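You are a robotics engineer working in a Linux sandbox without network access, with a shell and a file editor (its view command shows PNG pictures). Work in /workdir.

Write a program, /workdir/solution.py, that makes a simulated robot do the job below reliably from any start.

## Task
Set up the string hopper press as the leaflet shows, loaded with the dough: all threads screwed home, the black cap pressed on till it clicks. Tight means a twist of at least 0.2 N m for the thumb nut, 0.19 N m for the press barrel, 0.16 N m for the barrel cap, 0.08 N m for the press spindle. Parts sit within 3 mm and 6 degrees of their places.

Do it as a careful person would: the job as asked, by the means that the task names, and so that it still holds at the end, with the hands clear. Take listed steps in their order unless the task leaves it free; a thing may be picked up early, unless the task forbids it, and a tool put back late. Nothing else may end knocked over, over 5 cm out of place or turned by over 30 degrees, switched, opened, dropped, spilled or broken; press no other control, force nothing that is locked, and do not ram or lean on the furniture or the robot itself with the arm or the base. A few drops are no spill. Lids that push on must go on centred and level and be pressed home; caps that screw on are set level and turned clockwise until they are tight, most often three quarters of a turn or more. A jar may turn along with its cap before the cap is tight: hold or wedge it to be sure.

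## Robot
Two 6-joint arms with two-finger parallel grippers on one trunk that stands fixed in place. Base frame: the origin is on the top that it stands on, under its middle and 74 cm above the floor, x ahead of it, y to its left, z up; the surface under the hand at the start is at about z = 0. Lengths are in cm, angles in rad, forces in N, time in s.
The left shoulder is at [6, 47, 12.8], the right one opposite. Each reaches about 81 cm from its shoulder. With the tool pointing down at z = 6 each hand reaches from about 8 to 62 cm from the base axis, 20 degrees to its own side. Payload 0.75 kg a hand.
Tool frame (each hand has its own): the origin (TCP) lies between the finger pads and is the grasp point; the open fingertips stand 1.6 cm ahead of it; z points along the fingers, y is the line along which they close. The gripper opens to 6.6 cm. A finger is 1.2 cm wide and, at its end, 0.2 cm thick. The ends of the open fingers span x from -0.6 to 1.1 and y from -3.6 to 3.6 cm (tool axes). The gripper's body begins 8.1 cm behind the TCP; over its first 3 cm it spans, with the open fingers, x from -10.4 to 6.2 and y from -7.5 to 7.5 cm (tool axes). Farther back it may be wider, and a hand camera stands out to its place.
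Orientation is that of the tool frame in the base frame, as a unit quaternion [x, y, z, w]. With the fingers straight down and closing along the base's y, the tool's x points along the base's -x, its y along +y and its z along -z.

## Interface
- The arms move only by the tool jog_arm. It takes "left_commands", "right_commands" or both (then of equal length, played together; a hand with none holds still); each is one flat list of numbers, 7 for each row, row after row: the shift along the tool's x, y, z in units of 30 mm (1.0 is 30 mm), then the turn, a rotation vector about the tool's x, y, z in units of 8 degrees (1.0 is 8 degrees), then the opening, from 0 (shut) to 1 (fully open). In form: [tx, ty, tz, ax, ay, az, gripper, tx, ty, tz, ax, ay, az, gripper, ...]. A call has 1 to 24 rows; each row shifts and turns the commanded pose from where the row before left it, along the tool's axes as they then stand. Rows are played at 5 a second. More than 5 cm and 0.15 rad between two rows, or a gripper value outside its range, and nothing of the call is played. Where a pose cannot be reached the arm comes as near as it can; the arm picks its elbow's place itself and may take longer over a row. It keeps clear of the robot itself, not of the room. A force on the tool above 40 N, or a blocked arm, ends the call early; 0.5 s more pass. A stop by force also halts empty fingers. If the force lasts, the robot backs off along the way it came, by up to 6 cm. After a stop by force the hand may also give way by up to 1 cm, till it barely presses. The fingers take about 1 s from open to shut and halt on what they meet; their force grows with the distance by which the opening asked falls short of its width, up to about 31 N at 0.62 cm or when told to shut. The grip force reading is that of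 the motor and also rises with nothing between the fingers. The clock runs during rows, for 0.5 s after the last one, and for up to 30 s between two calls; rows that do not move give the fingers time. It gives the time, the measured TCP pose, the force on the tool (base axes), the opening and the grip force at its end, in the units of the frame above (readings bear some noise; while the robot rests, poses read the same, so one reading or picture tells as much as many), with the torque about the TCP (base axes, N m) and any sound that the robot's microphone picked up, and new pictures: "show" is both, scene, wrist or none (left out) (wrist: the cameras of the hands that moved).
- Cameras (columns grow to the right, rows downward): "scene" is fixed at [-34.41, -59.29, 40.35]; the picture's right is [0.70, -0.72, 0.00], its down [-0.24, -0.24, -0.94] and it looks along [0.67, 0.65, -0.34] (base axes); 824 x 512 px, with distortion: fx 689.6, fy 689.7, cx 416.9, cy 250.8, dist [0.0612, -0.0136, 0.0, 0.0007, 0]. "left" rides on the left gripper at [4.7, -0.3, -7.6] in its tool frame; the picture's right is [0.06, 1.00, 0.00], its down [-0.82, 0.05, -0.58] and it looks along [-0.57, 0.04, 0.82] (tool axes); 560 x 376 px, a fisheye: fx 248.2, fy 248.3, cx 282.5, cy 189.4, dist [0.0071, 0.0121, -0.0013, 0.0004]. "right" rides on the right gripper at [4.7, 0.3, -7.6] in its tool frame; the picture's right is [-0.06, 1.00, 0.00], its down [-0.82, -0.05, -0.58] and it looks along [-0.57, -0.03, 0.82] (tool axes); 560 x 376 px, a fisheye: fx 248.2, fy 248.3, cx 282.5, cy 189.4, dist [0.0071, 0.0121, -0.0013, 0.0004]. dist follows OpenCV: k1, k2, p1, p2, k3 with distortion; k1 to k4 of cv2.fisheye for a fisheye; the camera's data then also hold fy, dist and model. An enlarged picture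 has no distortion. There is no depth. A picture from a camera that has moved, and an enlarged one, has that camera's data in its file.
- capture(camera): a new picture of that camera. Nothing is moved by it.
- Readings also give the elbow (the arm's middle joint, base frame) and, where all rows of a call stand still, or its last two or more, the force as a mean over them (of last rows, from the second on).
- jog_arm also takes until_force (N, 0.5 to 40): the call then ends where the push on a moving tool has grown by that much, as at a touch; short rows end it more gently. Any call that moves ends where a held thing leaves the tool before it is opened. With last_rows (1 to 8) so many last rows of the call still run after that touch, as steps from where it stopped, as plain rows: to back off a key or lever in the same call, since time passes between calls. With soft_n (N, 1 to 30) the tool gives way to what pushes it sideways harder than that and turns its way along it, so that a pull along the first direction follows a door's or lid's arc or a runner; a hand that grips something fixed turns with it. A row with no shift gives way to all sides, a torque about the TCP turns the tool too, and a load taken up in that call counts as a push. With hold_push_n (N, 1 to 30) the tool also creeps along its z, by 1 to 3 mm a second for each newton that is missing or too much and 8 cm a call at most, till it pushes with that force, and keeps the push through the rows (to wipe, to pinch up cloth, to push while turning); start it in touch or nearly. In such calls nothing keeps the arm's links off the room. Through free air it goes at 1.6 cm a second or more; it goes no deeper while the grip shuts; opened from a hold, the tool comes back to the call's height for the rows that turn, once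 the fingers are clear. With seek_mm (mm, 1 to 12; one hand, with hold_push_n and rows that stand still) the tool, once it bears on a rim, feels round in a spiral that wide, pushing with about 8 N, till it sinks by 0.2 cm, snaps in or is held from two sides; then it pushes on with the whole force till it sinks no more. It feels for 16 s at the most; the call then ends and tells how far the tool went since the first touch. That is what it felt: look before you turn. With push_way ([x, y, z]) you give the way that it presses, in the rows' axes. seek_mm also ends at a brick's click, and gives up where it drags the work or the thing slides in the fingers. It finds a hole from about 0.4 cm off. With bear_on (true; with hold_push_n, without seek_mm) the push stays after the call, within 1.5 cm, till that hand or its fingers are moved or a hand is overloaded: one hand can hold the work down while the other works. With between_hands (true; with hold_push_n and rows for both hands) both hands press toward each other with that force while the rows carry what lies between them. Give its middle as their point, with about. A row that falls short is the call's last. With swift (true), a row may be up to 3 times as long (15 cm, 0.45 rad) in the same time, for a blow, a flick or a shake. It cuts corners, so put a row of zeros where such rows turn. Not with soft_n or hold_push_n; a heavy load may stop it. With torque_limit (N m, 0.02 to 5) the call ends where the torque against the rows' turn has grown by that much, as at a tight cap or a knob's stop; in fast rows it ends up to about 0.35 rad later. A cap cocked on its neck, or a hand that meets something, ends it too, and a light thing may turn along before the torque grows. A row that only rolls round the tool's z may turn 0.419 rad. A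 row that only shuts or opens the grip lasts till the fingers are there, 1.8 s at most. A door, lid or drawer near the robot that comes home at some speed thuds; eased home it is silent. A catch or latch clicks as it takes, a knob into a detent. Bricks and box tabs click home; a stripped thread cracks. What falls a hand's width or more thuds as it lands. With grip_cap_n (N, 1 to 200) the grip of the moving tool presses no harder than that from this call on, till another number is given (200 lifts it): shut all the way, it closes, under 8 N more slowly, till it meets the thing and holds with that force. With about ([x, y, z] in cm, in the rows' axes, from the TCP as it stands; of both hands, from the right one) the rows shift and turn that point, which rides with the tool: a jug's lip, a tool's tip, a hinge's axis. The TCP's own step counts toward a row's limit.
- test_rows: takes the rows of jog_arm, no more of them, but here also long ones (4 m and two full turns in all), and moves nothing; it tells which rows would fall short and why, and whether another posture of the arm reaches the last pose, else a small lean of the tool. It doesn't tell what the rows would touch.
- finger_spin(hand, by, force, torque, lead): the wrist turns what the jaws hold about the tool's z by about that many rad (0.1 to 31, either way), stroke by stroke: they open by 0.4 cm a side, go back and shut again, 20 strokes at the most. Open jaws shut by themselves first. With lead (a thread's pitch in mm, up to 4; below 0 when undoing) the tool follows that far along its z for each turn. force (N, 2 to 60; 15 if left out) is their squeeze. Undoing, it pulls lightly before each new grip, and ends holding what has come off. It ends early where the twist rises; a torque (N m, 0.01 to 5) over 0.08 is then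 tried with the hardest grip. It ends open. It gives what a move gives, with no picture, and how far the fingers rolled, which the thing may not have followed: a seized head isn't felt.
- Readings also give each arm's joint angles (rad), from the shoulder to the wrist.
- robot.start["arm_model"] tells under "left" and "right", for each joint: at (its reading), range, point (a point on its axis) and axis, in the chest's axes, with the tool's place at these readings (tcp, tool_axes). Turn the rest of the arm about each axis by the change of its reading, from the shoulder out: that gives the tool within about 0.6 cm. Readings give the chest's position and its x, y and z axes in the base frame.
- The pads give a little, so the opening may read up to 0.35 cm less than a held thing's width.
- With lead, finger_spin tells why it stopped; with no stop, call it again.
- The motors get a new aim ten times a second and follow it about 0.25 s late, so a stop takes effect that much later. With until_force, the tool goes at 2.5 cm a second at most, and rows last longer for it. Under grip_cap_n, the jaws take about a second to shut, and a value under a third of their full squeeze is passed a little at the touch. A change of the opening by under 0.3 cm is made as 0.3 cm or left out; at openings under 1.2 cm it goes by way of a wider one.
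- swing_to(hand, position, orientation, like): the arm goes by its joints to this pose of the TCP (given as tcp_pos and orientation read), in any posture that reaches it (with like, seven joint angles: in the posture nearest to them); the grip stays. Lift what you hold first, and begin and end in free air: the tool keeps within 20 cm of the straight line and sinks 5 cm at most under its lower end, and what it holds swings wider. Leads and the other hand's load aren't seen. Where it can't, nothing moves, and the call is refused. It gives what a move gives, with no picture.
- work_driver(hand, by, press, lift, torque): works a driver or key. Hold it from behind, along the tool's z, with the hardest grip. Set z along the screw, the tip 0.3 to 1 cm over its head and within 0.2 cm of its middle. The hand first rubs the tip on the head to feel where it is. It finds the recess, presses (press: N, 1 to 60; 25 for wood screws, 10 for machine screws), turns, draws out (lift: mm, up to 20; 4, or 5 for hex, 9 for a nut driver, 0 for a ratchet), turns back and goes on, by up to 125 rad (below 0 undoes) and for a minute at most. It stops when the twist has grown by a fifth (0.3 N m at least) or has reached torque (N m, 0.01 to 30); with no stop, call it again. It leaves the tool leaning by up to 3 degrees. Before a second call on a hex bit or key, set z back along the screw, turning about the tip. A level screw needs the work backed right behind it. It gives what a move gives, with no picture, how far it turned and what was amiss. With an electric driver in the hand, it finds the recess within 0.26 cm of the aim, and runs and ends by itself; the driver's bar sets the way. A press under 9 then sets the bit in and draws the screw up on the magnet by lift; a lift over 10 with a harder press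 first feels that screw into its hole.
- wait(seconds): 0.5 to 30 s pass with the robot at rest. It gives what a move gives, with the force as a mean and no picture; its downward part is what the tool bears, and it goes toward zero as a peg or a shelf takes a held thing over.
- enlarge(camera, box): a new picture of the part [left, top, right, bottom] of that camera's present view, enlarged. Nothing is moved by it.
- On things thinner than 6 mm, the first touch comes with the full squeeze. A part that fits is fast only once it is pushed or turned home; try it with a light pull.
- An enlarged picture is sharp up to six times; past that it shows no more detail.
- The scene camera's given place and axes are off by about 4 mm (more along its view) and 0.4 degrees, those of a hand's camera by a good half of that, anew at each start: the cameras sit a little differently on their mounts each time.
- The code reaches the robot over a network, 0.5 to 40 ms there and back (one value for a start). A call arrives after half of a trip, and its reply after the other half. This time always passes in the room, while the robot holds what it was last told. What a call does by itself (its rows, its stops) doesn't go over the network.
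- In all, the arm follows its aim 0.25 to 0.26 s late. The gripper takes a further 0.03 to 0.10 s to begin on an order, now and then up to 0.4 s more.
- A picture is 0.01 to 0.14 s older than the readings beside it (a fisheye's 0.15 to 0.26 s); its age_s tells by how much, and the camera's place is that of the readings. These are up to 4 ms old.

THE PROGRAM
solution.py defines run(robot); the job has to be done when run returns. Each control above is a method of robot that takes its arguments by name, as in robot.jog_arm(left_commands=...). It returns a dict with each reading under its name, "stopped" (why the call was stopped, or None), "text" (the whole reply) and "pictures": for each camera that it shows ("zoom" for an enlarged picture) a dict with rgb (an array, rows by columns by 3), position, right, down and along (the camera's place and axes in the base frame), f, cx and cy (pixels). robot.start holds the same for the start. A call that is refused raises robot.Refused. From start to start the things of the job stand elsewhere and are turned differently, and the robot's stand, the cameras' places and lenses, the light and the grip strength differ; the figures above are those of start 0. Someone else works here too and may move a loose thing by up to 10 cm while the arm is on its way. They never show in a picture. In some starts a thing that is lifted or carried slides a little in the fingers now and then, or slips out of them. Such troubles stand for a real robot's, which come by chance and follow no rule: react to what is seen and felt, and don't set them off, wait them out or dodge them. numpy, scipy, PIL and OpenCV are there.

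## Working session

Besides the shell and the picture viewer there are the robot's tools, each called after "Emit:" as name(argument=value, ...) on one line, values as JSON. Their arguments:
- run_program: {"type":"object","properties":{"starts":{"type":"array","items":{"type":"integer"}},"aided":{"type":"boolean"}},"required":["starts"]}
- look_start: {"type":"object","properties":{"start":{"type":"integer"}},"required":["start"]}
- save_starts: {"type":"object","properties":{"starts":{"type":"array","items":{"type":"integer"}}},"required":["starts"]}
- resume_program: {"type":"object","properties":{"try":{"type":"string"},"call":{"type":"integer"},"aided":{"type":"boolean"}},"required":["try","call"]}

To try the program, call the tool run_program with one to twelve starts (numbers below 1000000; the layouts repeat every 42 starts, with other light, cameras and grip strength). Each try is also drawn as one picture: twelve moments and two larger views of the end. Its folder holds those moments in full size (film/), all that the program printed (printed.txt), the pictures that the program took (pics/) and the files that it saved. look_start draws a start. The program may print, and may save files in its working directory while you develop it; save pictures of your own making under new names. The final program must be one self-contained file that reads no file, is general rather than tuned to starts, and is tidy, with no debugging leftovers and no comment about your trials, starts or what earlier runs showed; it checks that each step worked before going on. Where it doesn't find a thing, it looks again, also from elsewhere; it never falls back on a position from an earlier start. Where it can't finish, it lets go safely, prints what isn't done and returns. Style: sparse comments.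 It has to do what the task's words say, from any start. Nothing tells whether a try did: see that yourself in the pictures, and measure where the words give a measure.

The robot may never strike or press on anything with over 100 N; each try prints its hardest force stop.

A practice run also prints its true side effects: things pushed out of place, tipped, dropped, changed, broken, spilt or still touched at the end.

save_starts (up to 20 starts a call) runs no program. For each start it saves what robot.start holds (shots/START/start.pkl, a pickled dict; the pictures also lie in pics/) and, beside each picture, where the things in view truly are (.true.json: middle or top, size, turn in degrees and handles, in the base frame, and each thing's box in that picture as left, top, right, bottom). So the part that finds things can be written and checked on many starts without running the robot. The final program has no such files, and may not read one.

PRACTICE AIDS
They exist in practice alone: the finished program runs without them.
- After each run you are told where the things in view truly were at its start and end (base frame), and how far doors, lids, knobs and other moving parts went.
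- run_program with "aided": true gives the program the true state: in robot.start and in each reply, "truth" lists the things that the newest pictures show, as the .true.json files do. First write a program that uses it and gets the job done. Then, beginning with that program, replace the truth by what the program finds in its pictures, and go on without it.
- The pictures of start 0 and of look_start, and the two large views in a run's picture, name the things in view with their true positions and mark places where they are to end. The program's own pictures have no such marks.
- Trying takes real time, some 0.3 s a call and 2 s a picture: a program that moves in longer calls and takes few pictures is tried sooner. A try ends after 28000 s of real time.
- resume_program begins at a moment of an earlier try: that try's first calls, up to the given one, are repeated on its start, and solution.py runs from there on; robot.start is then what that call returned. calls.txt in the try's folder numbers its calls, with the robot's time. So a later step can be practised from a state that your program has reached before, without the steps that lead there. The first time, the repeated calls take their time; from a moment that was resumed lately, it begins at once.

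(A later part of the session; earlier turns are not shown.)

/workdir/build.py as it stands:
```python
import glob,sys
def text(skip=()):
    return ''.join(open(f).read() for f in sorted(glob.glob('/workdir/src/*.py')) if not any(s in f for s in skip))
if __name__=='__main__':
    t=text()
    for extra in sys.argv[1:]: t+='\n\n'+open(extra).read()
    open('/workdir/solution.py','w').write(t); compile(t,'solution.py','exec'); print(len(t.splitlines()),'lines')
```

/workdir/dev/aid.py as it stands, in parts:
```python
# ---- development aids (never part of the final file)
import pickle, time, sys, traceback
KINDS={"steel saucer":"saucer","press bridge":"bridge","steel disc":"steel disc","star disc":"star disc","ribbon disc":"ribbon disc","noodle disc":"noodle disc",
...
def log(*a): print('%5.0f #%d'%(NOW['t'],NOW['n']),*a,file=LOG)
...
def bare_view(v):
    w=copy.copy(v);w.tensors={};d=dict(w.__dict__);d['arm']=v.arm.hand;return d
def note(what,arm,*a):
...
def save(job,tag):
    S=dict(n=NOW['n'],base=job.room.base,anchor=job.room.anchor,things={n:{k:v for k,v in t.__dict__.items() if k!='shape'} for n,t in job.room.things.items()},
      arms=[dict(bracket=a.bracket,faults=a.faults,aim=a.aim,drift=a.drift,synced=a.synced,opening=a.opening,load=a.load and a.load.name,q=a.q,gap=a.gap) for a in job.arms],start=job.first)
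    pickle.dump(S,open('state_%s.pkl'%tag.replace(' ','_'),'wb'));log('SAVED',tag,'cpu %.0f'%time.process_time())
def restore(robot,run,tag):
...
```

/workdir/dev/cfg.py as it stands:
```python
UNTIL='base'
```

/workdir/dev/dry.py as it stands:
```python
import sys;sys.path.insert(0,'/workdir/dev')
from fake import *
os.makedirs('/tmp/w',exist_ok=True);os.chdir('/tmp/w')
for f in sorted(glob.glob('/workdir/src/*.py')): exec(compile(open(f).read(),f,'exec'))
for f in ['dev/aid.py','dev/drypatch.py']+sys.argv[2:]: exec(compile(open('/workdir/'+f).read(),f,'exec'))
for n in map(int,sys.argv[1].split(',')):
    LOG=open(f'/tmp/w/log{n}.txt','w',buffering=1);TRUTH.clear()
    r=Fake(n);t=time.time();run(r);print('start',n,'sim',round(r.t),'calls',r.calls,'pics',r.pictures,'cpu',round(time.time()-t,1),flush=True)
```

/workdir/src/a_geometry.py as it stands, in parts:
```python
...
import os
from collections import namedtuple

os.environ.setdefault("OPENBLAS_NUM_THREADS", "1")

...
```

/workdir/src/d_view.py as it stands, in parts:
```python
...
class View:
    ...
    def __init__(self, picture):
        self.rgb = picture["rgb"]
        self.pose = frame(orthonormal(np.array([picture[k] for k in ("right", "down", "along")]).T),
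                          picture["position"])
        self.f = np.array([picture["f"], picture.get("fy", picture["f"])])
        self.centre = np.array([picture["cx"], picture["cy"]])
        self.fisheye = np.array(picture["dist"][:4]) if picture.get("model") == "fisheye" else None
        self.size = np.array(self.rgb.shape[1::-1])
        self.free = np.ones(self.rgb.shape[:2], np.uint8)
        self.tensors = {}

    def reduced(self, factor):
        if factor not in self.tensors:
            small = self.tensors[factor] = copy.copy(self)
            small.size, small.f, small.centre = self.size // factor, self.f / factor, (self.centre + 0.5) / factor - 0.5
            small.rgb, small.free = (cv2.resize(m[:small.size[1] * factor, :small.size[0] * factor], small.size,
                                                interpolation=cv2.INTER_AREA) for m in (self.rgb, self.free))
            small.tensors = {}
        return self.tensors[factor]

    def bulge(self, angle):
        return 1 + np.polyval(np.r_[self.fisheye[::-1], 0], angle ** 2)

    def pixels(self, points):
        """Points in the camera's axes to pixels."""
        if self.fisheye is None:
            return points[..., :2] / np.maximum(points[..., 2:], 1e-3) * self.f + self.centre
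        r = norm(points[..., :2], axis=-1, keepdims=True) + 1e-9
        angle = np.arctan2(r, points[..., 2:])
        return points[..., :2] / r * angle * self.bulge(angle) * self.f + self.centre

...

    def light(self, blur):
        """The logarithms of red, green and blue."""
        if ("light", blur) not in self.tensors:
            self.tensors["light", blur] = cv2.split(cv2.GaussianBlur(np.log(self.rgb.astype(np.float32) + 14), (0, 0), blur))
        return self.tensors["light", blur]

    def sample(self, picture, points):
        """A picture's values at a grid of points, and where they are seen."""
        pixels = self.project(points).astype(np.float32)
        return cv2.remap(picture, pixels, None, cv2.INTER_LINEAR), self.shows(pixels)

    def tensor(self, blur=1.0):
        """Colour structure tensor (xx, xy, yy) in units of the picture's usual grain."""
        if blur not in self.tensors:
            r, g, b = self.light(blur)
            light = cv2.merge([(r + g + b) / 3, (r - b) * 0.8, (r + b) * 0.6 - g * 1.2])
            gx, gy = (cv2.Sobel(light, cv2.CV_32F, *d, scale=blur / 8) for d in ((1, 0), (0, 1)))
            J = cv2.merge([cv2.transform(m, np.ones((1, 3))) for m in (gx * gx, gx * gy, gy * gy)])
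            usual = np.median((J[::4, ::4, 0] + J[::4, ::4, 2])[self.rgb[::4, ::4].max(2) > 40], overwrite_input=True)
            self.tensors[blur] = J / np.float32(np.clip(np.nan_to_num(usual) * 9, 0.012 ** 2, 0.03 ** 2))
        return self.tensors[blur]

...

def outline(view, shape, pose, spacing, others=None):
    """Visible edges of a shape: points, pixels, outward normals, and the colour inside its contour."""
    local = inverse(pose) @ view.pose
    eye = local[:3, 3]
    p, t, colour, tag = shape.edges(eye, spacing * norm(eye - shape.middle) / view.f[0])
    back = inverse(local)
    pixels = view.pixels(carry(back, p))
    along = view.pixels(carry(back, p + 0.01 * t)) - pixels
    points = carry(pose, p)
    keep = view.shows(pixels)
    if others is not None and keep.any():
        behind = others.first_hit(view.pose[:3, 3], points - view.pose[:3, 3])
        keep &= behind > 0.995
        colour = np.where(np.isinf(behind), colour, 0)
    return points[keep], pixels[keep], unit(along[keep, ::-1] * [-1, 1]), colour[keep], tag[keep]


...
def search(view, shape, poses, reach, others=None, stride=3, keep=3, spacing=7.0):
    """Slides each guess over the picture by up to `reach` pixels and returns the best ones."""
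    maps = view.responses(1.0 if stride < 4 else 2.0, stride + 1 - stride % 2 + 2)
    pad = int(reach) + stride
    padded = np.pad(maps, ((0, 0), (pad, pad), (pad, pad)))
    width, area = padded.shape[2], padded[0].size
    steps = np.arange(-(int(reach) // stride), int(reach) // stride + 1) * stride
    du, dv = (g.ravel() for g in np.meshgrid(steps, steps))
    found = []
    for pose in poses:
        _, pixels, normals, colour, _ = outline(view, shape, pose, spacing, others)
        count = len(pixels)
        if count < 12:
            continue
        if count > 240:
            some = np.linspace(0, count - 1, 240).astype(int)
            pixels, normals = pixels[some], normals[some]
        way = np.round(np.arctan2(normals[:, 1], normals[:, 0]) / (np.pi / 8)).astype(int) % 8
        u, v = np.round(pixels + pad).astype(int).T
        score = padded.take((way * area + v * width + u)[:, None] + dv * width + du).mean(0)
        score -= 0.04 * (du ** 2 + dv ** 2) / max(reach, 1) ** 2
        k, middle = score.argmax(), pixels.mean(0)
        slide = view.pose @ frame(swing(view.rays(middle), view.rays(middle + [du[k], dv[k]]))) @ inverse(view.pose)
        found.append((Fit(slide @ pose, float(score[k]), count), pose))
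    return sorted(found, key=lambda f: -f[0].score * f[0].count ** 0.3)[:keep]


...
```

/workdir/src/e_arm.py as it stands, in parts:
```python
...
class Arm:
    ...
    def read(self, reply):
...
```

```bash
cd /workdir && python - <<'E'
import re
p='src/d_view.py';s=open(p).read()
a=s.index("    def reduced(self, factor):");b=s.index("    def bulge(")
s=s[:a]+'''    @lru_cache(32)
    def reduced(self, factor):
        small = copy.copy(self)
        small.size, small.f, small.centre = self.size // factor, self.f / factor, (self.centre + 0.5) / factor - 0.5
        small.rgb, small.free = (cv2.resize(m[:small.size[1] * factor, :small.size[0] * factor], small.size,
                                            interpolation=cv2.INTER_AREA) for m in (self.rgb, self.free))
        return small

'''+s[b:]
s=s.replace("        self.tensors = {}\n","")
a=s.index("    def light(self, blur):");b=s.index("    def sample(")
s=s[:a]+'''    @lru_cache(6)
    def light(self, blur):
        """The logarithms of red, green and blue."""
        return cv2.split(cv2.GaussianBlur(np.log(self.rgb.astype(np.float32) + 14), (0, 0), blur))

'''+s[b:]
a=s.index("    def tensor(self, blur=1.0):");b=s.index("def outline(")
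s=s[:a]+'''    @lru_cache(16)
    def tensor(self, blur):
        """Colour structure tensor (xx, xy, yy) in units of the picture's usual grain."""
        r, g, b = self.light(blur)
        light = cv2.merge([(r + g + b) / 3, (r - b) * 0.8, (r + b) * 0.6 - g * 1.2])
        gx, gy = (cv2.Sobel(light, cv2.CV_32F, *d, scale=blur / 8) for d in ((1, 0), (0, 1)))
        J = cv2.merge([cv2.transform(m, np.ones((1, 3))) for m in (gx * gx, gx * gy, gy * gy)])
        usual = np.median((J[::4, ::4, 0] + J[::4, ::4, 2])[self.rgb[::4, ::4].max(2) > 40], overwrite_input=True)
        return J / np.float32(np.clip(np.nan_to_num(usual) * 9, 0.012 ** 2, 0.03 ** 2))

    @lru_cache(16)
    def tint(self, colour, blur):
        r, g, b = self.light(blur)
        return {"brass": g - b + 1.5 * np.maximum(g - 5.2, 0), "steel": b - r, "red": r - g, "white": b, "black": -r}[colour]

    @lru_cache(4)
    def responses(self, blur, spread):
        """Edge strength across each of eight directions, thickened by `spread` pixels."""
        J, maps = self.tensor(blur), []
        for a in np.arange(8) * np.pi / 8:
            c, s = np.cos(2 * a), np.sin(2 * a)
            lead = np.maximum(cv2.transform(J, np.array([[1.25 * c - 0.25, 2.5 * s, -1.25 * c - 0.25]])), 0)
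            m = cv2.dilate(lead / (lead + 1), np.ones((spread, spread), np.uint8))
            m = cv2.GaussianBlur(m, (0, 0), spread / 3)
            maps.append(np.where(self.free > 0, m - 0.6 * cv2.blur(m, (8 * spread, 8 * spread)), 0))
        return np.array(maps, np.float32)


'''+s[b:]
s=s.replace("(way * area + v * width + u)[:, None] + dv * width + du).mean(0)","(way * area + v * width + u)[:, None] + (dv * width + du)).mean(0)")
open(p,'w').write(s)
p='src/a_geometry.py';s=open(p).read()
s=s.replace("from collections import namedtuple\n","from collections import namedtuple\nfrom functools import lru_cache\n");open(p,'w').write(s)
p='dev/aid.py';s=open(p).read()
s=s.replace("w=copy.copy(v);w.tensors={};d=dict(w.__dict__)","d=dict(v.__dict__)")
s=s.replace("log('SAVED',tag,'cpu %.0f'%time.process_time())","log('SAVED',tag,'cpu %.0f rss %d'%(time.process_time(),resource.getrusage(0).ru_maxrss/1e3))").replace("import pickle, time, sys, traceback","import pickle, time, sys, traceback, resource")
open(p,'w').write(s)
E
grep -n "tensors\|\.tensor()" src/*.py; python dev/looks.py runs/023_start0/looks_0157.pkl 2>&1 | cut -c1-200 | sed -n 15,30p; df -h /workdir | tail -1
```

```text
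barrel 1.24 ERR [ 0.3 -0.6  0.1] tilt 93/94
black cap 1.21 ERR [-0.1 -0.1  0.3] tilt 33/33
time 76.77790522575378 rss MB 401.108
         32175225 function calls in 76.777 seconds

   Ordered by: cumulative time
   List reduced from 285 to 22 due to restriction <22>

   ncalls  tottime  percall  cumtime  percall filename:lineno(function)
        1    0.020    0.020   76.777   76.777 /workdir/src/g_spot.py:168(identify)
       38    0.018    0.000   69.805    1.837 /workdir/src/g_spot.py:153(candidates)
      231    0.102    0.000   67.950    0.294 /workdir/src/g_spot.py:126(proposals)
      462    6.016    0.013   45.797    0.099 /workdir/src/d_view.py:195(search)
    31032    0.830    0.000   30.658    0.001 /workdir/src/d_view.py:99(outline)
    31032    1.922    0.000   26.736    0.001 /workdir/src/b_solids.py:170(edges)
     1678    1.662    0.001   24.200    0.014 /workdir/src/d_view.py:163(refine)
/dev/vda        252G  3.1G   79G   4% /
```

```bash
cd /workdir && echo "UNTIL=None" > dev/cfg.py && python dev/dry.py 1 && python build.py dev/aid.py dev/cfg.py
```

```text
start 1 sim 998 calls 739 pics 185 cpu 7.7
2489 lines
```

Emit:
run_program(starts=[0,1,5,11,15,9], aided=true)

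```text
start 0: the program ran to its end; ended at 2049 s after 1570 calls; force stops 0; side effects: hp dough broken; picture: runs/024_start0/film.png
truly, at the start (base frame, cm): press base middle [29.8, 6.9, 4.5], turned -94.0 degrees; steel saucer middle [35.3, 46.9, 1.9], turned -170.0 degrees; press bridge middle [46.0, 37.5, 2.6], turned -90.0 degrees; steel disc middle [27.2, -33.9, 1.5], turned 85.0 degrees; star disc middle [5.6, 30.9, 0.6], turned 0.0 degrees; ribbon disc middle [13.3, 21.5, 0.6], turned 101.0 degrees; noodle disc middle [26.4, 32.4, 1.5], turned -112.0 degrees; dough roll middle [36.8, -25.1, 3.3], turned 2.0 degrees; press piston middle [38.2, -35.7, 2.1], turned 51.0 degrees; hand wheel middle [35.2, -16.5, 1.7], turned -90.0 degrees; thumb nut middle [33.5, 31.5, 1.8], turned 90.0 degrees; thumb nut middle [42.7, 25.1, 1.8], turned -3.0 degrees; press barrel middle [44.4, -14.0, 3.6], turned 49.0 degrees; barrel cap middle [51.2, -23.2, 2.4], turned 133.0 degrees; press spindle middle [20.2, -31.5, 2.1], turned -166.0 degrees; wheel cap middle [19.5, -22.2, 1.2], turned -180.0 degrees
truly, at the end (base frame, cm): press base middle [18.3, 3.3, 4.5], turned -91.0 degrees; steel saucer middle [20.8, 3.1, 3.2], turned -126.0 degrees; press bridge middle [20.6, 3.3, 7.7], turned 89.0 degrees; star disc middle [12.1, 9.9, 2.8], turned 29.0 degrees; ribbon disc middle [12.1, 3.2, 2.8], turned 90.0 degrees; noodle disc middle [12.1, -3.3, 2.8], turned -90.0 degrees; hand wheel middle [20.6, 3.3, 22.5], turned 159.0 degrees; thumb nut middle [20.8, 10.5, 8.4], turned -13.0 degrees; thumb nut middle [20.6, -3.9, 8.4], turned -46.0 degrees; press barrel middle [20.6, 3.3, 11.8], turned -39.0 degrees; barrel cap middle [20.6, 3.3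, 16.5], turned 73.0 degrees; press spindle middle [20.6, 3.3, 20.1], turned -114.0 degrees; wheel cap middle [20.6, 3.3, 24.1], turned 74.0 degrees; bridge board middle [35.5, 34.0, 1.0], turned -90.0 degrees; barrel board middle [35.5, -21.5, 1.7], turned -90.0 degrees

start 1: the program ran to its end; ended at 1623 s after 1202 calls; force stops 0; side effects: none; picture: runs/024_start1/film.png
truly, at the start (base frame, cm): press base middle [35.8, -4.1, 4.5], turned -97.0 degrees; steel saucer middle [28.7, 37.9, 1.9], turned -122.0 degrees; press bridge middle [46.0, 27.5, 2.6], turned -90.0 degrees; steel disc middle [33.5, -45.3, 1.4], turned -25.0 degrees; star disc middle [9.0, 21.7, 0.6], turned -31.0 degrees; ribbon disc middle [13.5, 31.7, 0.6], turned -40.0 degrees; noodle disc middle [27.3, 14.4, 1.5], turned -69.0 degrees; dough roll middle [15.9, -35.9, 1.6], turned 88.0 degrees; press piston middle [24.5, -44.8, 2.3], turned -167.0 degrees; hand wheel middle [47.1, -33.5, 1.7], turned -175.0 degrees; thumb nut middle [34.6, 22.1, 1.8], turned 117.0 degrees; thumb nut middle [43.4, 13.1, 1.8], turned -167.0 degrees; press barrel middle [39.1, -23.1, 3.6], turned 157.0 degrees; barrel cap middle [20.6, -23.1, 2.6], turned 145.0 degrees; press spindle middle [21.2, -30.8, 2.2], turned -106.0 degrees; wheel cap middle [28.0, -23.4, 1.7], turned 62.0 degrees
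truly, at the end (base frame, cm): press base middle [20.8, -3.1, 4.5], turned -109.0 degrees; steel saucer middle [23.0, -3.6, 3.2], turned 55.0 degrees; press bridge middle [23.0, -3.8, 7.7], turned -109.0 degrees; steel disc middle [23.0, -3.8, 8.5], turned 2.0 degrees; star disc middle [17.0, 5.2, 2.8], turned 11.0 degrees; ribbon disc middle [14.9, -1.0, 2.8], turned 71.0 degrees; noodle disc middle [12.9, -7.3, 2.8], turned 11.0 degrees; dough roll middle [15.9, -35.9, 1.6], turned 88.0 degrees; press piston middle [24.5, -44.8, 2.3], turned -167.0 degrees; hand wheel middle [47.1, -33.5, 1.7], turned -175.0 degrees; thumb nut middle [25.3, 3.0, 8.4], turned 80.0 degrees; thumb nut middle [20.7, -10.7, 8.4], turned 21.0 degrees; press barrel middle [39.1, -23.1, 3.6], turned 157.0 degrees; barrel cap middle [20.6, -23.1, 2.6], turned 145.0 degrees; press spindle middle [21.2, -30.8, 2.2], turned -106.0 degrees; wheel cap middle [28.0, -23.4, 1.7], turned 62.0 degrees
gave up dough

start 5: the program ran to its end; ended at 615 s after 388 calls; force stops 0; side effects: none; picture: runs/024_start5/film.png
truly, at the start (base frame, cm): press base middle [37.8, -3.7, 4.5], turned 4.0 degrees; steel saucer middle [34.6, 37.9, 1.9], turned 68.0 degrees; press bridge middle [46.0, 27.5, 2.6], turned -90.0 degrees; steel disc middle [39.3, -32.1, 1.5], turned 77.0 degrees; star disc middle [15.3, 26.8, 0.6], turned -180.0 degrees; ribbon disc middle [14.9, 36.5, 0.6], turned -42.0 degrees; noodle disc middle [7.0, 14.2, 0.6], turned -110.0 degrees; dough roll middle [46.8, -19.7, 3.3], turned -54.0 degrees; press piston middle [24.3, -44.6, 2.3], turned -166.0 degrees; hand wheel middle [35.3, -22.4, 1.7], turned 151.0 degrees; thumb nut middle [24.7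, 39.0, 1.0], turned -87.0 degrees; thumb nut middle [31.0, 17.1, 1.8], turned 165.0 degrees; press barrel middle [50.2, -34.7, 3.3], turned 148.0 degrees; barrel cap middle [33.7, -43.7, 2.6], turned -64.0 degrees; press spindle middle [25.5, -37.9, 2.2], turned 73.0 degrees; wheel cap middle [19.4, -30.8, 1.2], turned -35.0 degrees
truly, at the end (base frame, cm): press base middle [21.2, -5.6, 4.5], turned 20.0 degrees; steel saucer middle [34.6, 37.9, 1.9], turned 68.0 degrees; press bridge middle [46.0, 27.5, 2.6], turned -90.0 degrees; steel disc middle [39.3, -32.1, 1.5], turned 77.0 degrees; star disc middle [17.2, -13.6, 2.8], turned 20.0 degrees; ribbon disc middle [14.9, 36.5, 0.6], turned -42.0 degrees; noodle disc middle [7.0, 14.2, 0.6], turned -110.0 degrees; dough roll middle [46.8, -19.7, 3.3], turned -54.0 degrees; press piston middle [24.3, -44.6, 2.3], turned -166.0 degrees; hand wheel middle [35.3, -22.4, 1.7], turned 151.0 degrees; thumb nut middle [24.7, 39.0, 1.0], turned -87.0 degrees; thumb nut middle [31.0, 17.1, 1.8], turned 165.0 degrees; press barrel middle [50.2, -34.7, 3.3], turned 148.0 degrees; barrel cap middle [33.7, -43.7, 2.6], turned -64.0 degrees; press spindle middle [25.5, -37.9, 2.2], turned 73.0 degrees; wheel cap middle [19.4, -30.8, 1.2], turned -35.0 degrees
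gave up ribbon disc

start 11: the program ran to its end; ended at 5036 s after 3398 calls; force stops 0; side effects: hp dough broken; picture: runs/024_start11/film.png
truly, at the start (base frame, cm): press base middle [37.6, 6.8, 4.5], turned -175.0 degrees; steel saucer middle [34.5, 42.0, 1.9], turned -90.0 degrees; press bridge middle [46.0, 37.5, 2.6], turned -90.0 degrees; steel disc middle [19.5, -11.6, 1.1], turned 143.0 degrees; star disc middle [10.9, 22.5, 0.6], turned 89.0 degrees; ribbon disc middle [24.7, 42.8, 1.5], turned 7.0 degrees; noodle disc middle [21.0, 23.9, 1.5], turned 176.0 degrees; dough roll middle [27.1, -16.9, 3.3], turned 5.0 degrees; press piston middle [24.1, -32.4, 2.3], turned -64.0 degrees; hand wheel middle [35.2, -16.5, 1.7], turned -90.0 degrees; thumb nut middle [34.5, 29.5, 1.8], turned -61.0 degrees; thumb nut middle [31.4, 20.6, 1.8], turned -2.0 degrees; press barrel middle [47.2, -15.0, 3.6], turned 37.0 degrees; barrel cap middle [37.0, -34.6, 2.6], turned 118.0 degrees; press spindle middle [24.7, -25.6, 2.2], turned 82.0 degrees; wheel cap middle [37.5, -23.9, 1.7], turned -97.0 degrees
truly, at the end (base frame, cm): press base middle [21.2, 5.3, 4.5], turned 175.0 degrees; steel saucer middle [20.9, 3.1, 3.2], turned 20.0 degrees; press bridge middle [21.0, 3.0, 7.7], turned 175.0 degrees; steel disc middle [20.9, 3.0, 8.4], turned 88.0 degrees; star disc middle [28.4, 10.8, 2.8], turned 55.0 degrees; ribbon disc middle [21.7, 11.5, 2.8], turned -6.0 degrees; noodle disc middle [15.2, 12.2, 2.8], turned 175.0 degrees; dough roll middle [20.8, 3.0, 10.6], turned 77.0 degrees; press piston middle [24.1, -32.4, 2.3], turned -64.0 degrees; hand wheel middle [35.2, -16.5, 1.7], turned -90.0 degrees; thumb nut middle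 [28.1, 2.3, 8.4], turned 165.0 degrees; thumb nut middle [13.8, 3.6, 8.4], turned -4.0 degrees; press barrel middle [72.3, -29.5, 2.7], turned 175.0 degrees; barrel cap middle [37.0, -34.6, 2.6], turned 118.0 degrees; press spindle middle [23.9, -25.4, 2.2], turned 153.0 degrees; wheel cap middle [37.5, -23.9, 1.7], turned -97.0 degrees
gave up barrel

start 15: the program ran to its end; ended at 484 s after 334 calls; force stops 0; side effects: none; picture: runs/024_start15/film.png
truly, at the start (base frame, cm): press base middle [32.9, 6.4, 4.5], turned -97.0 degrees; steel saucer middle [25.6, 48.6, 1.8], turned -141.0 degrees; press bridge middle [41.0, 37.5, 2.6], turned -90.0 degrees; steel disc middle [14.6, -32.0, 1.5], turned 155.0 degrees; star disc middle [7.6, 22.9, 0.6], turned -77.0 degrees; ribbon disc middle [3.4, 29.4, 0.6], turned 78.0 degrees; noodle disc middle [22.9, 28.4, 1.5], turned -29.0 degrees; dough roll middle [15.8, -22.6, 3.3], turned 117.0 degrees; press piston middle [22.0, -31.2, 2.3], turned 26.0 degrees; hand wheel middle [27.6, -14.4, 1.7], turned 42.0 degrees; thumb nut middle [32.0, 30.8, 1.8], turned 92.0 degrees; thumb nut middle [35.9, 25.1, 1.8], turned 72.0 degrees; press barrel middle [33.2, -28.7, 3.6], turned 16.0 degrees; barrel cap middle [43.2, -21.0, 2.6], turned -163.0 degrees; press spindle middle [42.0, -28.7, 2.2], turned -144.0 degrees; wheel cap middle [41.0, -35.7, 1.7], turned 102.0 degrees
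truly, at the end (base frame, cm): press base middle [21.2, 4.2, 4.5], turned -99.0 degrees; steel saucer middle [25.6, 48.6, 1.8], turned -141.0 degrees; press bridge middle [41.0, 37.5, 2.6], turned -90.0 degrees; steel disc middle [14.6, -32.0, 1.5], turned 155.0 degrees; star disc middle [16.1, 11.8, 2.8], turned -100.0 degrees; ribbon disc middle [0.0, 33.3, 0.6], turned 78.0 degrees; noodle disc middle [22.9, 28.4, 1.5], turned -29.0 degrees; dough roll middle [15.8, -22.6, 3.3], turned 117.0 degrees; press piston middle [22.0, -31.2, 2.3], turned 26.0 degrees; hand wheel middle [27.6, -14.4, 1.7], turned 42.0 degrees; thumb nut middle [32.0, 30.8, 1.8], turned 92.0 degrees; thumb nut middle [35.9, 25.1, 1.8], turned 72.0 degrees; press barrel middle [33.2, -28.7, 3.6], turned 16.0 degrees; barrel cap middle [43.2, -21.0, 2.6], turned -163.0 degrees; press spindle middle [42.0, -28.7, 2.2], turned -144.0 degrees; wheel cap middle [41.0, -35.7, 1.7], turned 102.0 degrees
gave up ribbon disc
While clearing away: swing_to was refused: it found no way there; nothing moved

start 9: the program ran to its end; ended at 1241 s after 870 calls; force stops 1, the hardest at 40 N; side effects: hp nut1 is still touched; picture: runs/024_start9/film.png
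truly, at the start (base frame, cm): press base middle [33.1, 5.9, 4.5], turned 9.0 degrees; steel saucer middle [35.1, 48.3, 1.9], turned 15.0 degrees; press bridge middle [46.0, 37.5, 2.6], turned -90.0 degrees; steel disc middle [25.3, -8.7, 1.5], turned 79.0 degrees; star disc middle [15.3, 20.9, 0.6], turned -24.0 degrees; ribbon disc middle [27.0, 24.9, 1.5], turned 174.0 degrees; noodle disc middle [4.2, 30.2, 0.6], turned 168.0 degrees; dough roll middle [41.8, -39.5, 1.6], turned 179.0 degrees; press piston middle [21.7, -31.6, 2.3], turned -31.0 degrees; hand wheel middle [35.2, -16.5, 1.7], turned -90.0 degrees; thumb nut middle [30.4, 35.4, 1.8], turned 1.0 degrees; thumb nut middle [35.9, 21.3, 1.8], turned 62.0 degrees; press barrel middle [45.7, -17.0, 3.6], turned 128.0 degrees; barrel cap middle [29.0, -27.5, 2.6], turned 170.0 degrees; press spindle middle [39.5, -6.8, 1.5], turned 21.0 degrees; wheel cap middle [51.5, -32.2, 1.2], turned 46.0 degrees
truly, at the end (base frame, cm): press base middle [17.1, 4.0, 4.5], turned 10.0 degrees; steel saucer middle [16.7, 6.2, 3.2], turned 174.0 degrees; press bridge middle [16.7, 6.3, 7.7], turned -170.0 degrees; steel disc middle [25.3, -8.7, 1.5], turned 79.0 degrees; star disc middle [11.8, -3.3, 2.8], turned 10.0 degrees; ribbon disc middle [18.3, -2.2, 2.8], turned -169.0 degrees; noodle disc middle [24.8, -0.9, 2.8], turned 130.0 degrees; dough roll middle [41.8, -39.5, 1.6], turned 179.0 degrees; press piston middle [21.7, -31.6, 2.3], turned -31.0 degrees; hand wheel middle [35.2, -16.5, 1.7], turned -90.0 degrees; thumb nut middle [9.6, 5.1, 9.2], turned 43.0 degrees; thumb nut middle [40.1, 40.4, 26.6], turned 31.0 degrees; press barrel middle [45.7, -17.0, 3.6], turned 128.0 degrees; barrel cap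 middle [29.0, -27.5, 2.6], turned 170.0 degrees; press spindle middle [39.5, -6.8, 1.5], turned 21.0 degrees; wheel cap middle [51.5, -32.2, 1.2], turned 46.0 degrees
gave up first nut
While clearing away: there is no place to put the first nut down
```

```bash
cd /workdir; for s in 0 1 5 11 15 9; do echo "=== $s"; grep -E "TROUBLE|GAVE|SAVED|!!|relay|verify|Trace|lost" runs/024_start$s/log.txt | cut -c1-170 | head -70; done
```

```text
=== 0
  232 #159 anchor [ 0.18 -0.25] yaw -1.2 bridge [[46.0, 37.5, 2.6]] lost []
  232 #159 SAVED base cpu 93 rss 401
  294 #193 SAVED star disc cpu 94 rss 401
  303 #198   !!  ["left hand out of reach, approached as far as the arm can: row 12 (row 12: the arm would meet the robot's body; short by 0.0 cm and 0.14 rad)"]
  404 #280 verify l [0.43 0.22 0.26 0.02] [ 0.09 -0.06 -0.07]
  404 #280 SAVED ribbon disc cpu 100 rss 401
  457 #320 verify l [0.5  0.05 0.09 0.11] [ 0.12 -0.02  0.01]
  457 #320 SAVED noodle disc cpu 103 rss 401
  513 #364 verify l [0.46 0.22 0.2  0.06] [ 0.05  0.1  -0.07]
  513 #364 SAVED saucer cpu 105 rss 401
  579 #414 verify l [0.85 0.16 0.15 0.  ] [ 0.18  0.12 -0.05]
  579 #414 SAVED bridge cpu 107 rss 401
  640 #461 verify l [0.35 0.36 0.15 0.01] [-0.15 -0.09 -0.16]
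  640 #461 SAVED first nut cpu 109 rss 401
  828 #619 verify l [0.22 0.03 0.12 0.  ] [ 0.06  0.09 -0.01]
  828 #619 SAVED second nut cpu 112 rss 401
 1002 #761 verify l [0.15 0.2  0.11 0.  ] [-0.02  0.07  0.09]
 1002 #761 SAVED steel disc cpu 115 rss 401
 1064 #808 verify r [0.23 0.37 0.04 0.  ] [ 0.02 -0.05  0.11]
 1064 #808 SAVED dough cpu 117 rss 401
 1092 #826   !! stopped in row 2 (right hand): the held thing left the tool; the commanded pose is now the []
 1092 #826 TROUBLE the right arm was stopped: stopped in row 2 (right hand): the held thing left the tool; the commanded pose is 
 1194 #910 TROUBLE the dough has slid in the fingers
 1211 #930 verify r [0.07 0.19 0.49 0.  ] [0.01 0.01 0.06]
 1211 #930 SAVED barrel cpu 126 rss 401
 1286 #988 verify r [0.59 0.48 0.26 0.  ] [-0.29 -0.04 -0.22]
 1384 #1066 verify l [0.28 0.2  0.12 0.  ] [-0.12 -0.06  0.09]
 1384 #1066 SAVED piston cpu 129 rss 401
 1452 #1121 verify r [0.21 0.03 0.05 0.  ] [-0.04 -0.1  -0.01]
 1452 #1121 SAVED cap cpu 131 rss 401
 1594 #1236 verify r [0.16 0.07 0.09 0.  ] [ 0.06 -0.05  0.03]
 1594 #1236 SAVED spindle cpu 134 rss 401
 1668 #1281 TROUBLE the spindle is not where it was
 1692 #1295 TROUBLE the spindle is not where it was
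 1714 #1308 TROUBLE the spindle is not where it was
 1768 #1353 verify r [0.02 0.02 0.03 0.  ] [-0.01 -0.01  0.01]
 1901 #1460 verify l [0.03 0.13 0.08 0.  ] [0.01 0.01 0.06]
 1901 #1460 SAVED wheel cpu 146 rss 401
 1977 #1521 verify r [0.1  0.02 0.09 0.02] [ 0.04 -0.03 -0.01]
 1977 #1521 SAVED black cap cpu 149 rss 401
 2036 #1562   !!  ['heard: snap']
 2040 #1568 verify r [0.08 0.17 0.36 0.  ] [-0.03  0.03  0.08]
=== 1
  234 #158 anchor [  0.49 -11.06] yaw 1.6 bridge [[46.0, 27.5, 2.6]] lost []
  234 #158 SAVED base cpu 100 rss 395
  294 #193 SAVED star disc cpu 101 rss 395
  351 #238 verify l [0.13 0.02 0.1  0.06] [-0.03 -0.01 -0.01]
  351 #238 SAVED ribbon disc cpu 103 rss 399
  409 #282 verify l [0.34 0.12 0.1  1.13] [-0.05 -0.07 -0.04]
  409 #282 TROUBLE the ribbon disc does not sit right
  468 #323 verify l [0.43 0.19 0.2  0.02] [-0.1  -0.03 -0.06]
  468 #323 SAVED noodle disc cpu 108 rss 399
  526 #370 verify l [0.53 0.15 0.15 0.  ] [-0.1   0.09 -0.04]
  526 #370 SAVED saucer cpu 110 rss 399
  568 #399 TROUBLE the saucer is not seen in the hand
  741 #517 verify l [0.5  0.18 0.01 0.  ] [-0.11 -0.07 -0.05]
  741 #517 SAVED bridge cpu 122 rss 399
  803 #568 verify l [0.36 0.13 0.16 0.22] [ 0.17  0.04 -0.06]
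  803 #568 SAVED first nut cpu 125 rss 399
  865 #623 verify l [0.38 0.1  0.15 0.  ] [0.08 0.17 0.04]
 1015 #744 verify l [0.4  0.19 0.1  0.  ] [0.04 0.2  0.08]
 1015 #744 SAVED second nut cpu 128 rss 399
 1121 #823 verify l [0.26 0.04 0.04 0.  ] [ 0.13 -0.03 -0.02]
 1291 #972 verify r [0.23 0.09 0.09 0.  ] [ 0.09 -0.07  0.04]
 1291 #972 SAVED steel disc cpu 137 rss 399
 1396 #1049 verify r [0.21 0.05 0.12 0.  ] [0.03 0.04 0.01]
 1396 #1049 SAVED dough cpu 143 rss 399
 1418 #1060   !!  ["right hand out of reach, approached as far as the arm can: row 14 (row 14: the arm would meet the robot's body; short by 0.9 cm and 0.035 rad)"]
 1418 #1060 TROUBLE the right arm was stopped: out of reach
 1420 #1063   !! stopped in row 3 (right hand): the arm was blocked (arm near the robot's body); the comman ["right hand out of reach, approached as far as the arm can: r
 1423 #1066   !! stopped in row 3 (right hand): the arm was blocked (arm near the robot's body); the comman []
 1423 #1066 TROUBLE the right arm was stopped: stopped in row 3 (right hand): the arm was blocked (arm near the robot's body); the
 1484 #1107   !!  ["right hand out of reach, approached as far as the arm can: row 14 (row 14: the arm would meet the robot's body; short by 1.0 cm and 0.035 rad)"]
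 1484 #1107 TROUBLE the right arm was stopped: out of reach
 1487 #1110   !! stopped in row 2 (right hand): the arm was blocked (arm near the robot's body); the comman []
 1489 #1113   !! stopped in row 3 (right hand): the arm was blocked (arm near the robot's body); the comman []
 1489 #1113 TROUBLE the right arm was stopped: stopped in row 3 (right hand): the arm was blocked (arm near the robot's body); the
 1550 #1152   !!  ["right hand out of reach, approached as far as the arm can: row 14 (row 14: the arm would meet the robot's body; short by 1.3 cm and 0.052 rad)"]
 1550 #1152 TROUBLE the right arm was stopped: out of reach
 1553 #1155   !! stopped in row 2 (right hand): the arm was blocked (arm near the robot's body); the comman []
 1555 #1158   !! stopped in row 2 (right hand): the arm was blocked (arm near the robot's body); the comman []
 1555 #1158 TROUBLE the right arm was stopped: stopped in row 2 (right hand): the arm was blocked (arm near the robot's body); the
 1558 #1161   !! stopped in row 3 (right hand): the arm was blocked (arm near the robot's body); the comman []
 1558 #1161 TROUBLE the right arm was stopped: stopped in row 3 (right hand): the arm was blocked (arm near the robot's body); the
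 1619 #1200   !!  ["right hand out of reach, approached as far as the arm can: row 14 (row 14: the arm would meet the robot's body; short by 1.0 cm and 0.052 rad)"]
 1619 #1200 TROUBLE the right arm was stopped: out of reach
 1619 #1200 GAVE UP the right arm was stopped: out of reach
=== 5
  230 #149 anchor [  0.05 -10.57] yaw 0.1 bridge [[46.0, 27.5, 2.6]] lost []
  230 #149 SAVED base cpu 76 rss 386
  288 #183 SAVED star disc cpu 78 rss 386
  346 #227 verify l [0.17 0.18 0.16 0.06] [ 0.03  0.03 -0.05]
  346 #227 SAVED ribbon disc cpu 80 rss 393
  372 #239   !!  ["left hand out of reach, approached as far as the arm can: row 14 (row 14: the arm would meet the robot's body; short by 0.5 cm and 0.017 rad)"]
  372 #239 TROUBLE the left arm was stopped: out of reach
  394 #254   !!  ["left hand out of reach, approached as far as the arm can: row 2 (row 2: the arm would meet the robot's body; short by 1.0 cm and 0.0 rad)"]
  394 #254 TROUBLE the left arm was stopped: out of reach
  415 #266   !!  ["left hand out of reach, approached as far as the arm can: row 22 (row 22: the arm would meet the robot's body; short by 1.3 cm and 0.087 rad)"]
  415 #266 TROUBLE the left arm was stopped: out of reach
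  436 #278   !!  ["left hand out of reach, approached as far as the arm can: row 22 (row 22: the arm would meet the robot's body; short by 1.2 cm and 0.087 rad)"]
  436 #278 TROUBLE the left arm was stopped: out of reach
  441 #284   !!  ["left hand out of reach, approached as far as the arm can: row 4 (row 4: the arm would meet the robot's body; short by 0.0 cm and 0.105 rad)"]
  502 #320   !!  ["left hand out of reach, approached as far as the arm can: row 22 (row 22: the arm would meet the robot's body; short by 1.1 cm and 0.087 rad)"]
  502 #320 TROUBLE the left arm was stopped: out of reach
  524 #332   !!  ["left hand out of reach, approached as far as the arm can: row 22 (row 22: the arm would meet the robot's body; short by 1.0 cm and 0.07 rad)"]
  524 #332 TROUBLE the left arm was stopped: out of reach
  528 #338   !!  ["left hand out of reach, approached as far as the arm can: row 5 (row 5: the arm would meet the robot's body; short by 0.0 cm and 0.087 rad)"]
  587 #374   !!  ["left hand out of reach, approached as far as the arm can: row 14 (row 14: the arm would meet the robot's body; short by 0.3 cm and 0.017 rad)"]
  587 #374 TROUBLE the left arm was stopped: out of reach
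  609 #386   !!  ["left hand out of reach, approached as far as the arm can: row 22 (row 22: the arm would meet the robot's body; short by 1.1 cm and 0.087 rad)"]
  609 #386 TROUBLE the left arm was stopped: out of reach
  609 #386 GAVE UP the left arm was stopped: out of reach
=== 11
  220 #151 anchor [ 0.01 -0.3 ] yaw -0.2 bridge [[46.0, 37.5, 2.6]] lost []
  220 #151 SAVED base cpu 85 rss 418
  274 #183 SAVED star disc cpu 87 rss 418
  329 #226 verify l [0.56 0.01 0.08 0.02] [-0.12  0.07  0.  ]
  329 #226 SAVED ribbon disc cpu 89 rss 418
  375 #264 verify l [0.1  0.17 0.15 0.23] [ 0.02 -0.02 -0.05]
  375 #264 SAVED noodle disc cpu 91 rss 418
  425 #304 verify l [0.49 0.02 0.14 0.1 ] [-0.08 -0.09  0.  ]
  425 #304 SAVED saucer cpu 94 rss 418
  456 #322   !! stopped in row 6 (left hand): the held thing left the tool; the commanded pose is now the  []
  456 #322 TROUBLE the left arm was stopped: stopped in row 6 (left hand): the held thing left the tool; the commanded pose is no
  546 #390 verify l [0.68 0.17 0.08 0.  ] [ 0.01 -0.17  0.05]
  546 #390 SAVED bridge cpu 100 rss 418
  605 #440 verify l [0.13 0.06 0.12 0.11] [0.01 0.07 0.03]
  605 #440 SAVED first nut cpu 102 rss 418
  849 #640 verify l [0.08 0.29 0.13 0.  ] [-0.03 -0.03  0.13]
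  849 #640 SAVED second nut cpu 110 rss 418
 1025 #792 verify l [0.26 0.07 0.05 0.  ] [0.01 0.13 0.03]
 1025 #792 SAVED steel disc cpu 113 rss 418
 1087 #839 verify r [1.81 1.66 0.82 0.  ] [ 0.21 -0.4   0.5 ]
 1087 #839 TROUBLE the steel disc does not sit right
 1129 #864 TROUBLE the fingers missed the steel disc
 1163 #880 TROUBLE the steel disc is not where it was
 1194 #895 TROUBLE the steel disc is not where it was
 1226 #910 TROUBLE the steel disc is not where it was
 1286 #955 verify r [0.28 0.66 0.06 0.  ] [0.05 0.05 0.2 ]
 1286 #955 SAVED dough cpu 120 rss 418
 1315 #975   !! stopped in row 2 (right hand): the held thing left the tool; the commanded pose is now the []
 1315 #975 TROUBLE the right arm was stopped: stopped in row 2 (right hand): the held thing left the tool; the commanded pose is 
 1347 #996   !! stopped in row 2 (right hand): the held thing left the tool; the commanded pose is now the []
 1347 #996 TROUBLE the right arm was stopped: stopped in row 2 (right hand): the held thing left the tool; the commanded pose is 
 1429 #1052   !! stopped in row 2 (right hand): the held thing left the tool; the commanded pose is now the []
 1429 #1052 TROUBLE the right arm was stopped: stopped in row 2 (right hand): the held thing left the tool; the commanded pose is 
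 1480 #1094 verify r [1.03 0.45 0.25 0.  ] [ 0.2  -0.16  0.13]
 1480 #1094 SAVED barrel cpu 127 rss 418
 1911 #1374 TROUBLE the barrel is nowhere to be seen
 2331 #1646 TROUBLE the barrel is nowhere to be seen
 2793 #1958 TROUBLE the barrel is nowhere to be seen
 3291 #2284 TROUBLE the barrel is nowhere to be seen
 3738 #2571 TROUBLE the barrel is nowhere to be seen
 4140 #2828 TROUBLE the barrel is nowhere to be seen
 4589 #3110 TROUBLE the barrel is nowhere to be seen
 5036 #3398 TROUBLE the barrel is nowhere to be seen
 5036 #3398 GAVE UP the barrel is nowhere to be seen
=== 15
  221 #150 anchor [-6.3   1.53] yaw -3.0 bridge [[41.0, 37.5, 2.6]] lost []
  221 #150 SAVED base cpu 90 rss 527
  284 #184 SAVED star disc cpu 91 rss 527
  343 #231 verify l [0.45 0.   0.11 0.13] [-0.08 -0.08 -0.  ]
  343 #231 SAVED ribbon disc cpu 93 rss 527
  366 #244 TROUBLE the ribbon disc is not where it was
  427 #284   !!  ["left hand out of reach, approached as far as the arm can: row 2 (row 2: the arm would meet the robot's body; short by 0.9 cm and 0.0 rad)"]
  427 #284 TROUBLE the left arm was stopped: out of reach
  430 #287   !!  ["left hand out of reach, approached as far as the arm can: row 1 (row 1: the arm would meet the robot's body; short by 0.4 cm and 0.052 rad)"]
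  479 #321   !!  ["left hand out of reach, approached as far as the arm can: row 7 (row 7: the arm would meet the robot's body; short by 0.1 cm and 0.052 rad)"]
  479 #321 TROUBLE the left arm was stopped: out of reach
  481 #323 TROUBLE swing_to was refused: it found no way there; nothing moved
  482 #324 TROUBLE swing_to was refused: it found no way there; nothing moved
  482 #325 TROUBLE swing_to was refused: it found no way there; nothing moved
  483 #326 TROUBLE swing_to was refused: it found no way there; nothing moved
  484 #327 TROUBLE swing_to was refused: it found no way there; nothing moved
  484 #327 GAVE UP swing_to was refused: it found no way there; nothing moved
=== 9
  222 #154 anchor [-0.64 -0.43] yaw -0.7 bridge [[46.0, 37.5, 2.6]] lost []
  222 #154 SAVED base cpu 79 rss 396
  279 #186 SAVED star disc cpu 80 rss 396
  340 #232 verify l [0.48 0.01 0.11 0.01] [ 0.09 -0.08  0.  ]
  340 #232 SAVED ribbon disc cpu 82 rss 401
  395 #277 verify l [1.51 0.49 1.17 0.13] [ 0.06 -0.37  0.15]
  395 #277 TROUBLE the ribbon disc does not sit right
  451 #316 verify l [0.43 0.15 0.15 0.27] [ 0.01 -0.11 -0.04]
  451 #316 SAVED noodle disc cpu 87 rss 401
  510 #359 verify l [0.47 0.01 0.1  0.07] [ 0.1  -0.06  0.  ]
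  510 #359 SAVED saucer cpu 90 rss 401
  567 #402 verify l [0.81 0.02 0.15 0.  ] [-0.07 -0.19 -0.01]
  567 #402 SAVED bridge cpu 91 rss 401
  621 #447 verify l [0.22 0.16 0.1  0.05] [-0.09  0.06  0.07]
  621 #447 SAVED first nut cpu 94 rss 401
  643 #460 TROUBLE the first nut is not where it was
  714 #521 TROUBLE the first nut is not seen in its place
 1227 #861   !! stopped in row 2 (left hand): the force on the tool passed its limit at 40 N (the readings []
 1227 #861 TROUBLE the left arm was stopped: stopped in row 2 (left hand): the force on the tool passed its limit at 40 N (the re
 1235 #869 TROUBLE the place for the part is not seen
 1235 #869 TROUBLE there is no place to put the first nut down
 1235 #869 TROUBLE there is no place to put the first nut down
 1235 #869 TROUBLE there is no place to put the first nut down
 1235 #869 TROUBLE there is no place to put the first nut down
 1235 #869 GAVE UP there is no place to put the first nut down
```

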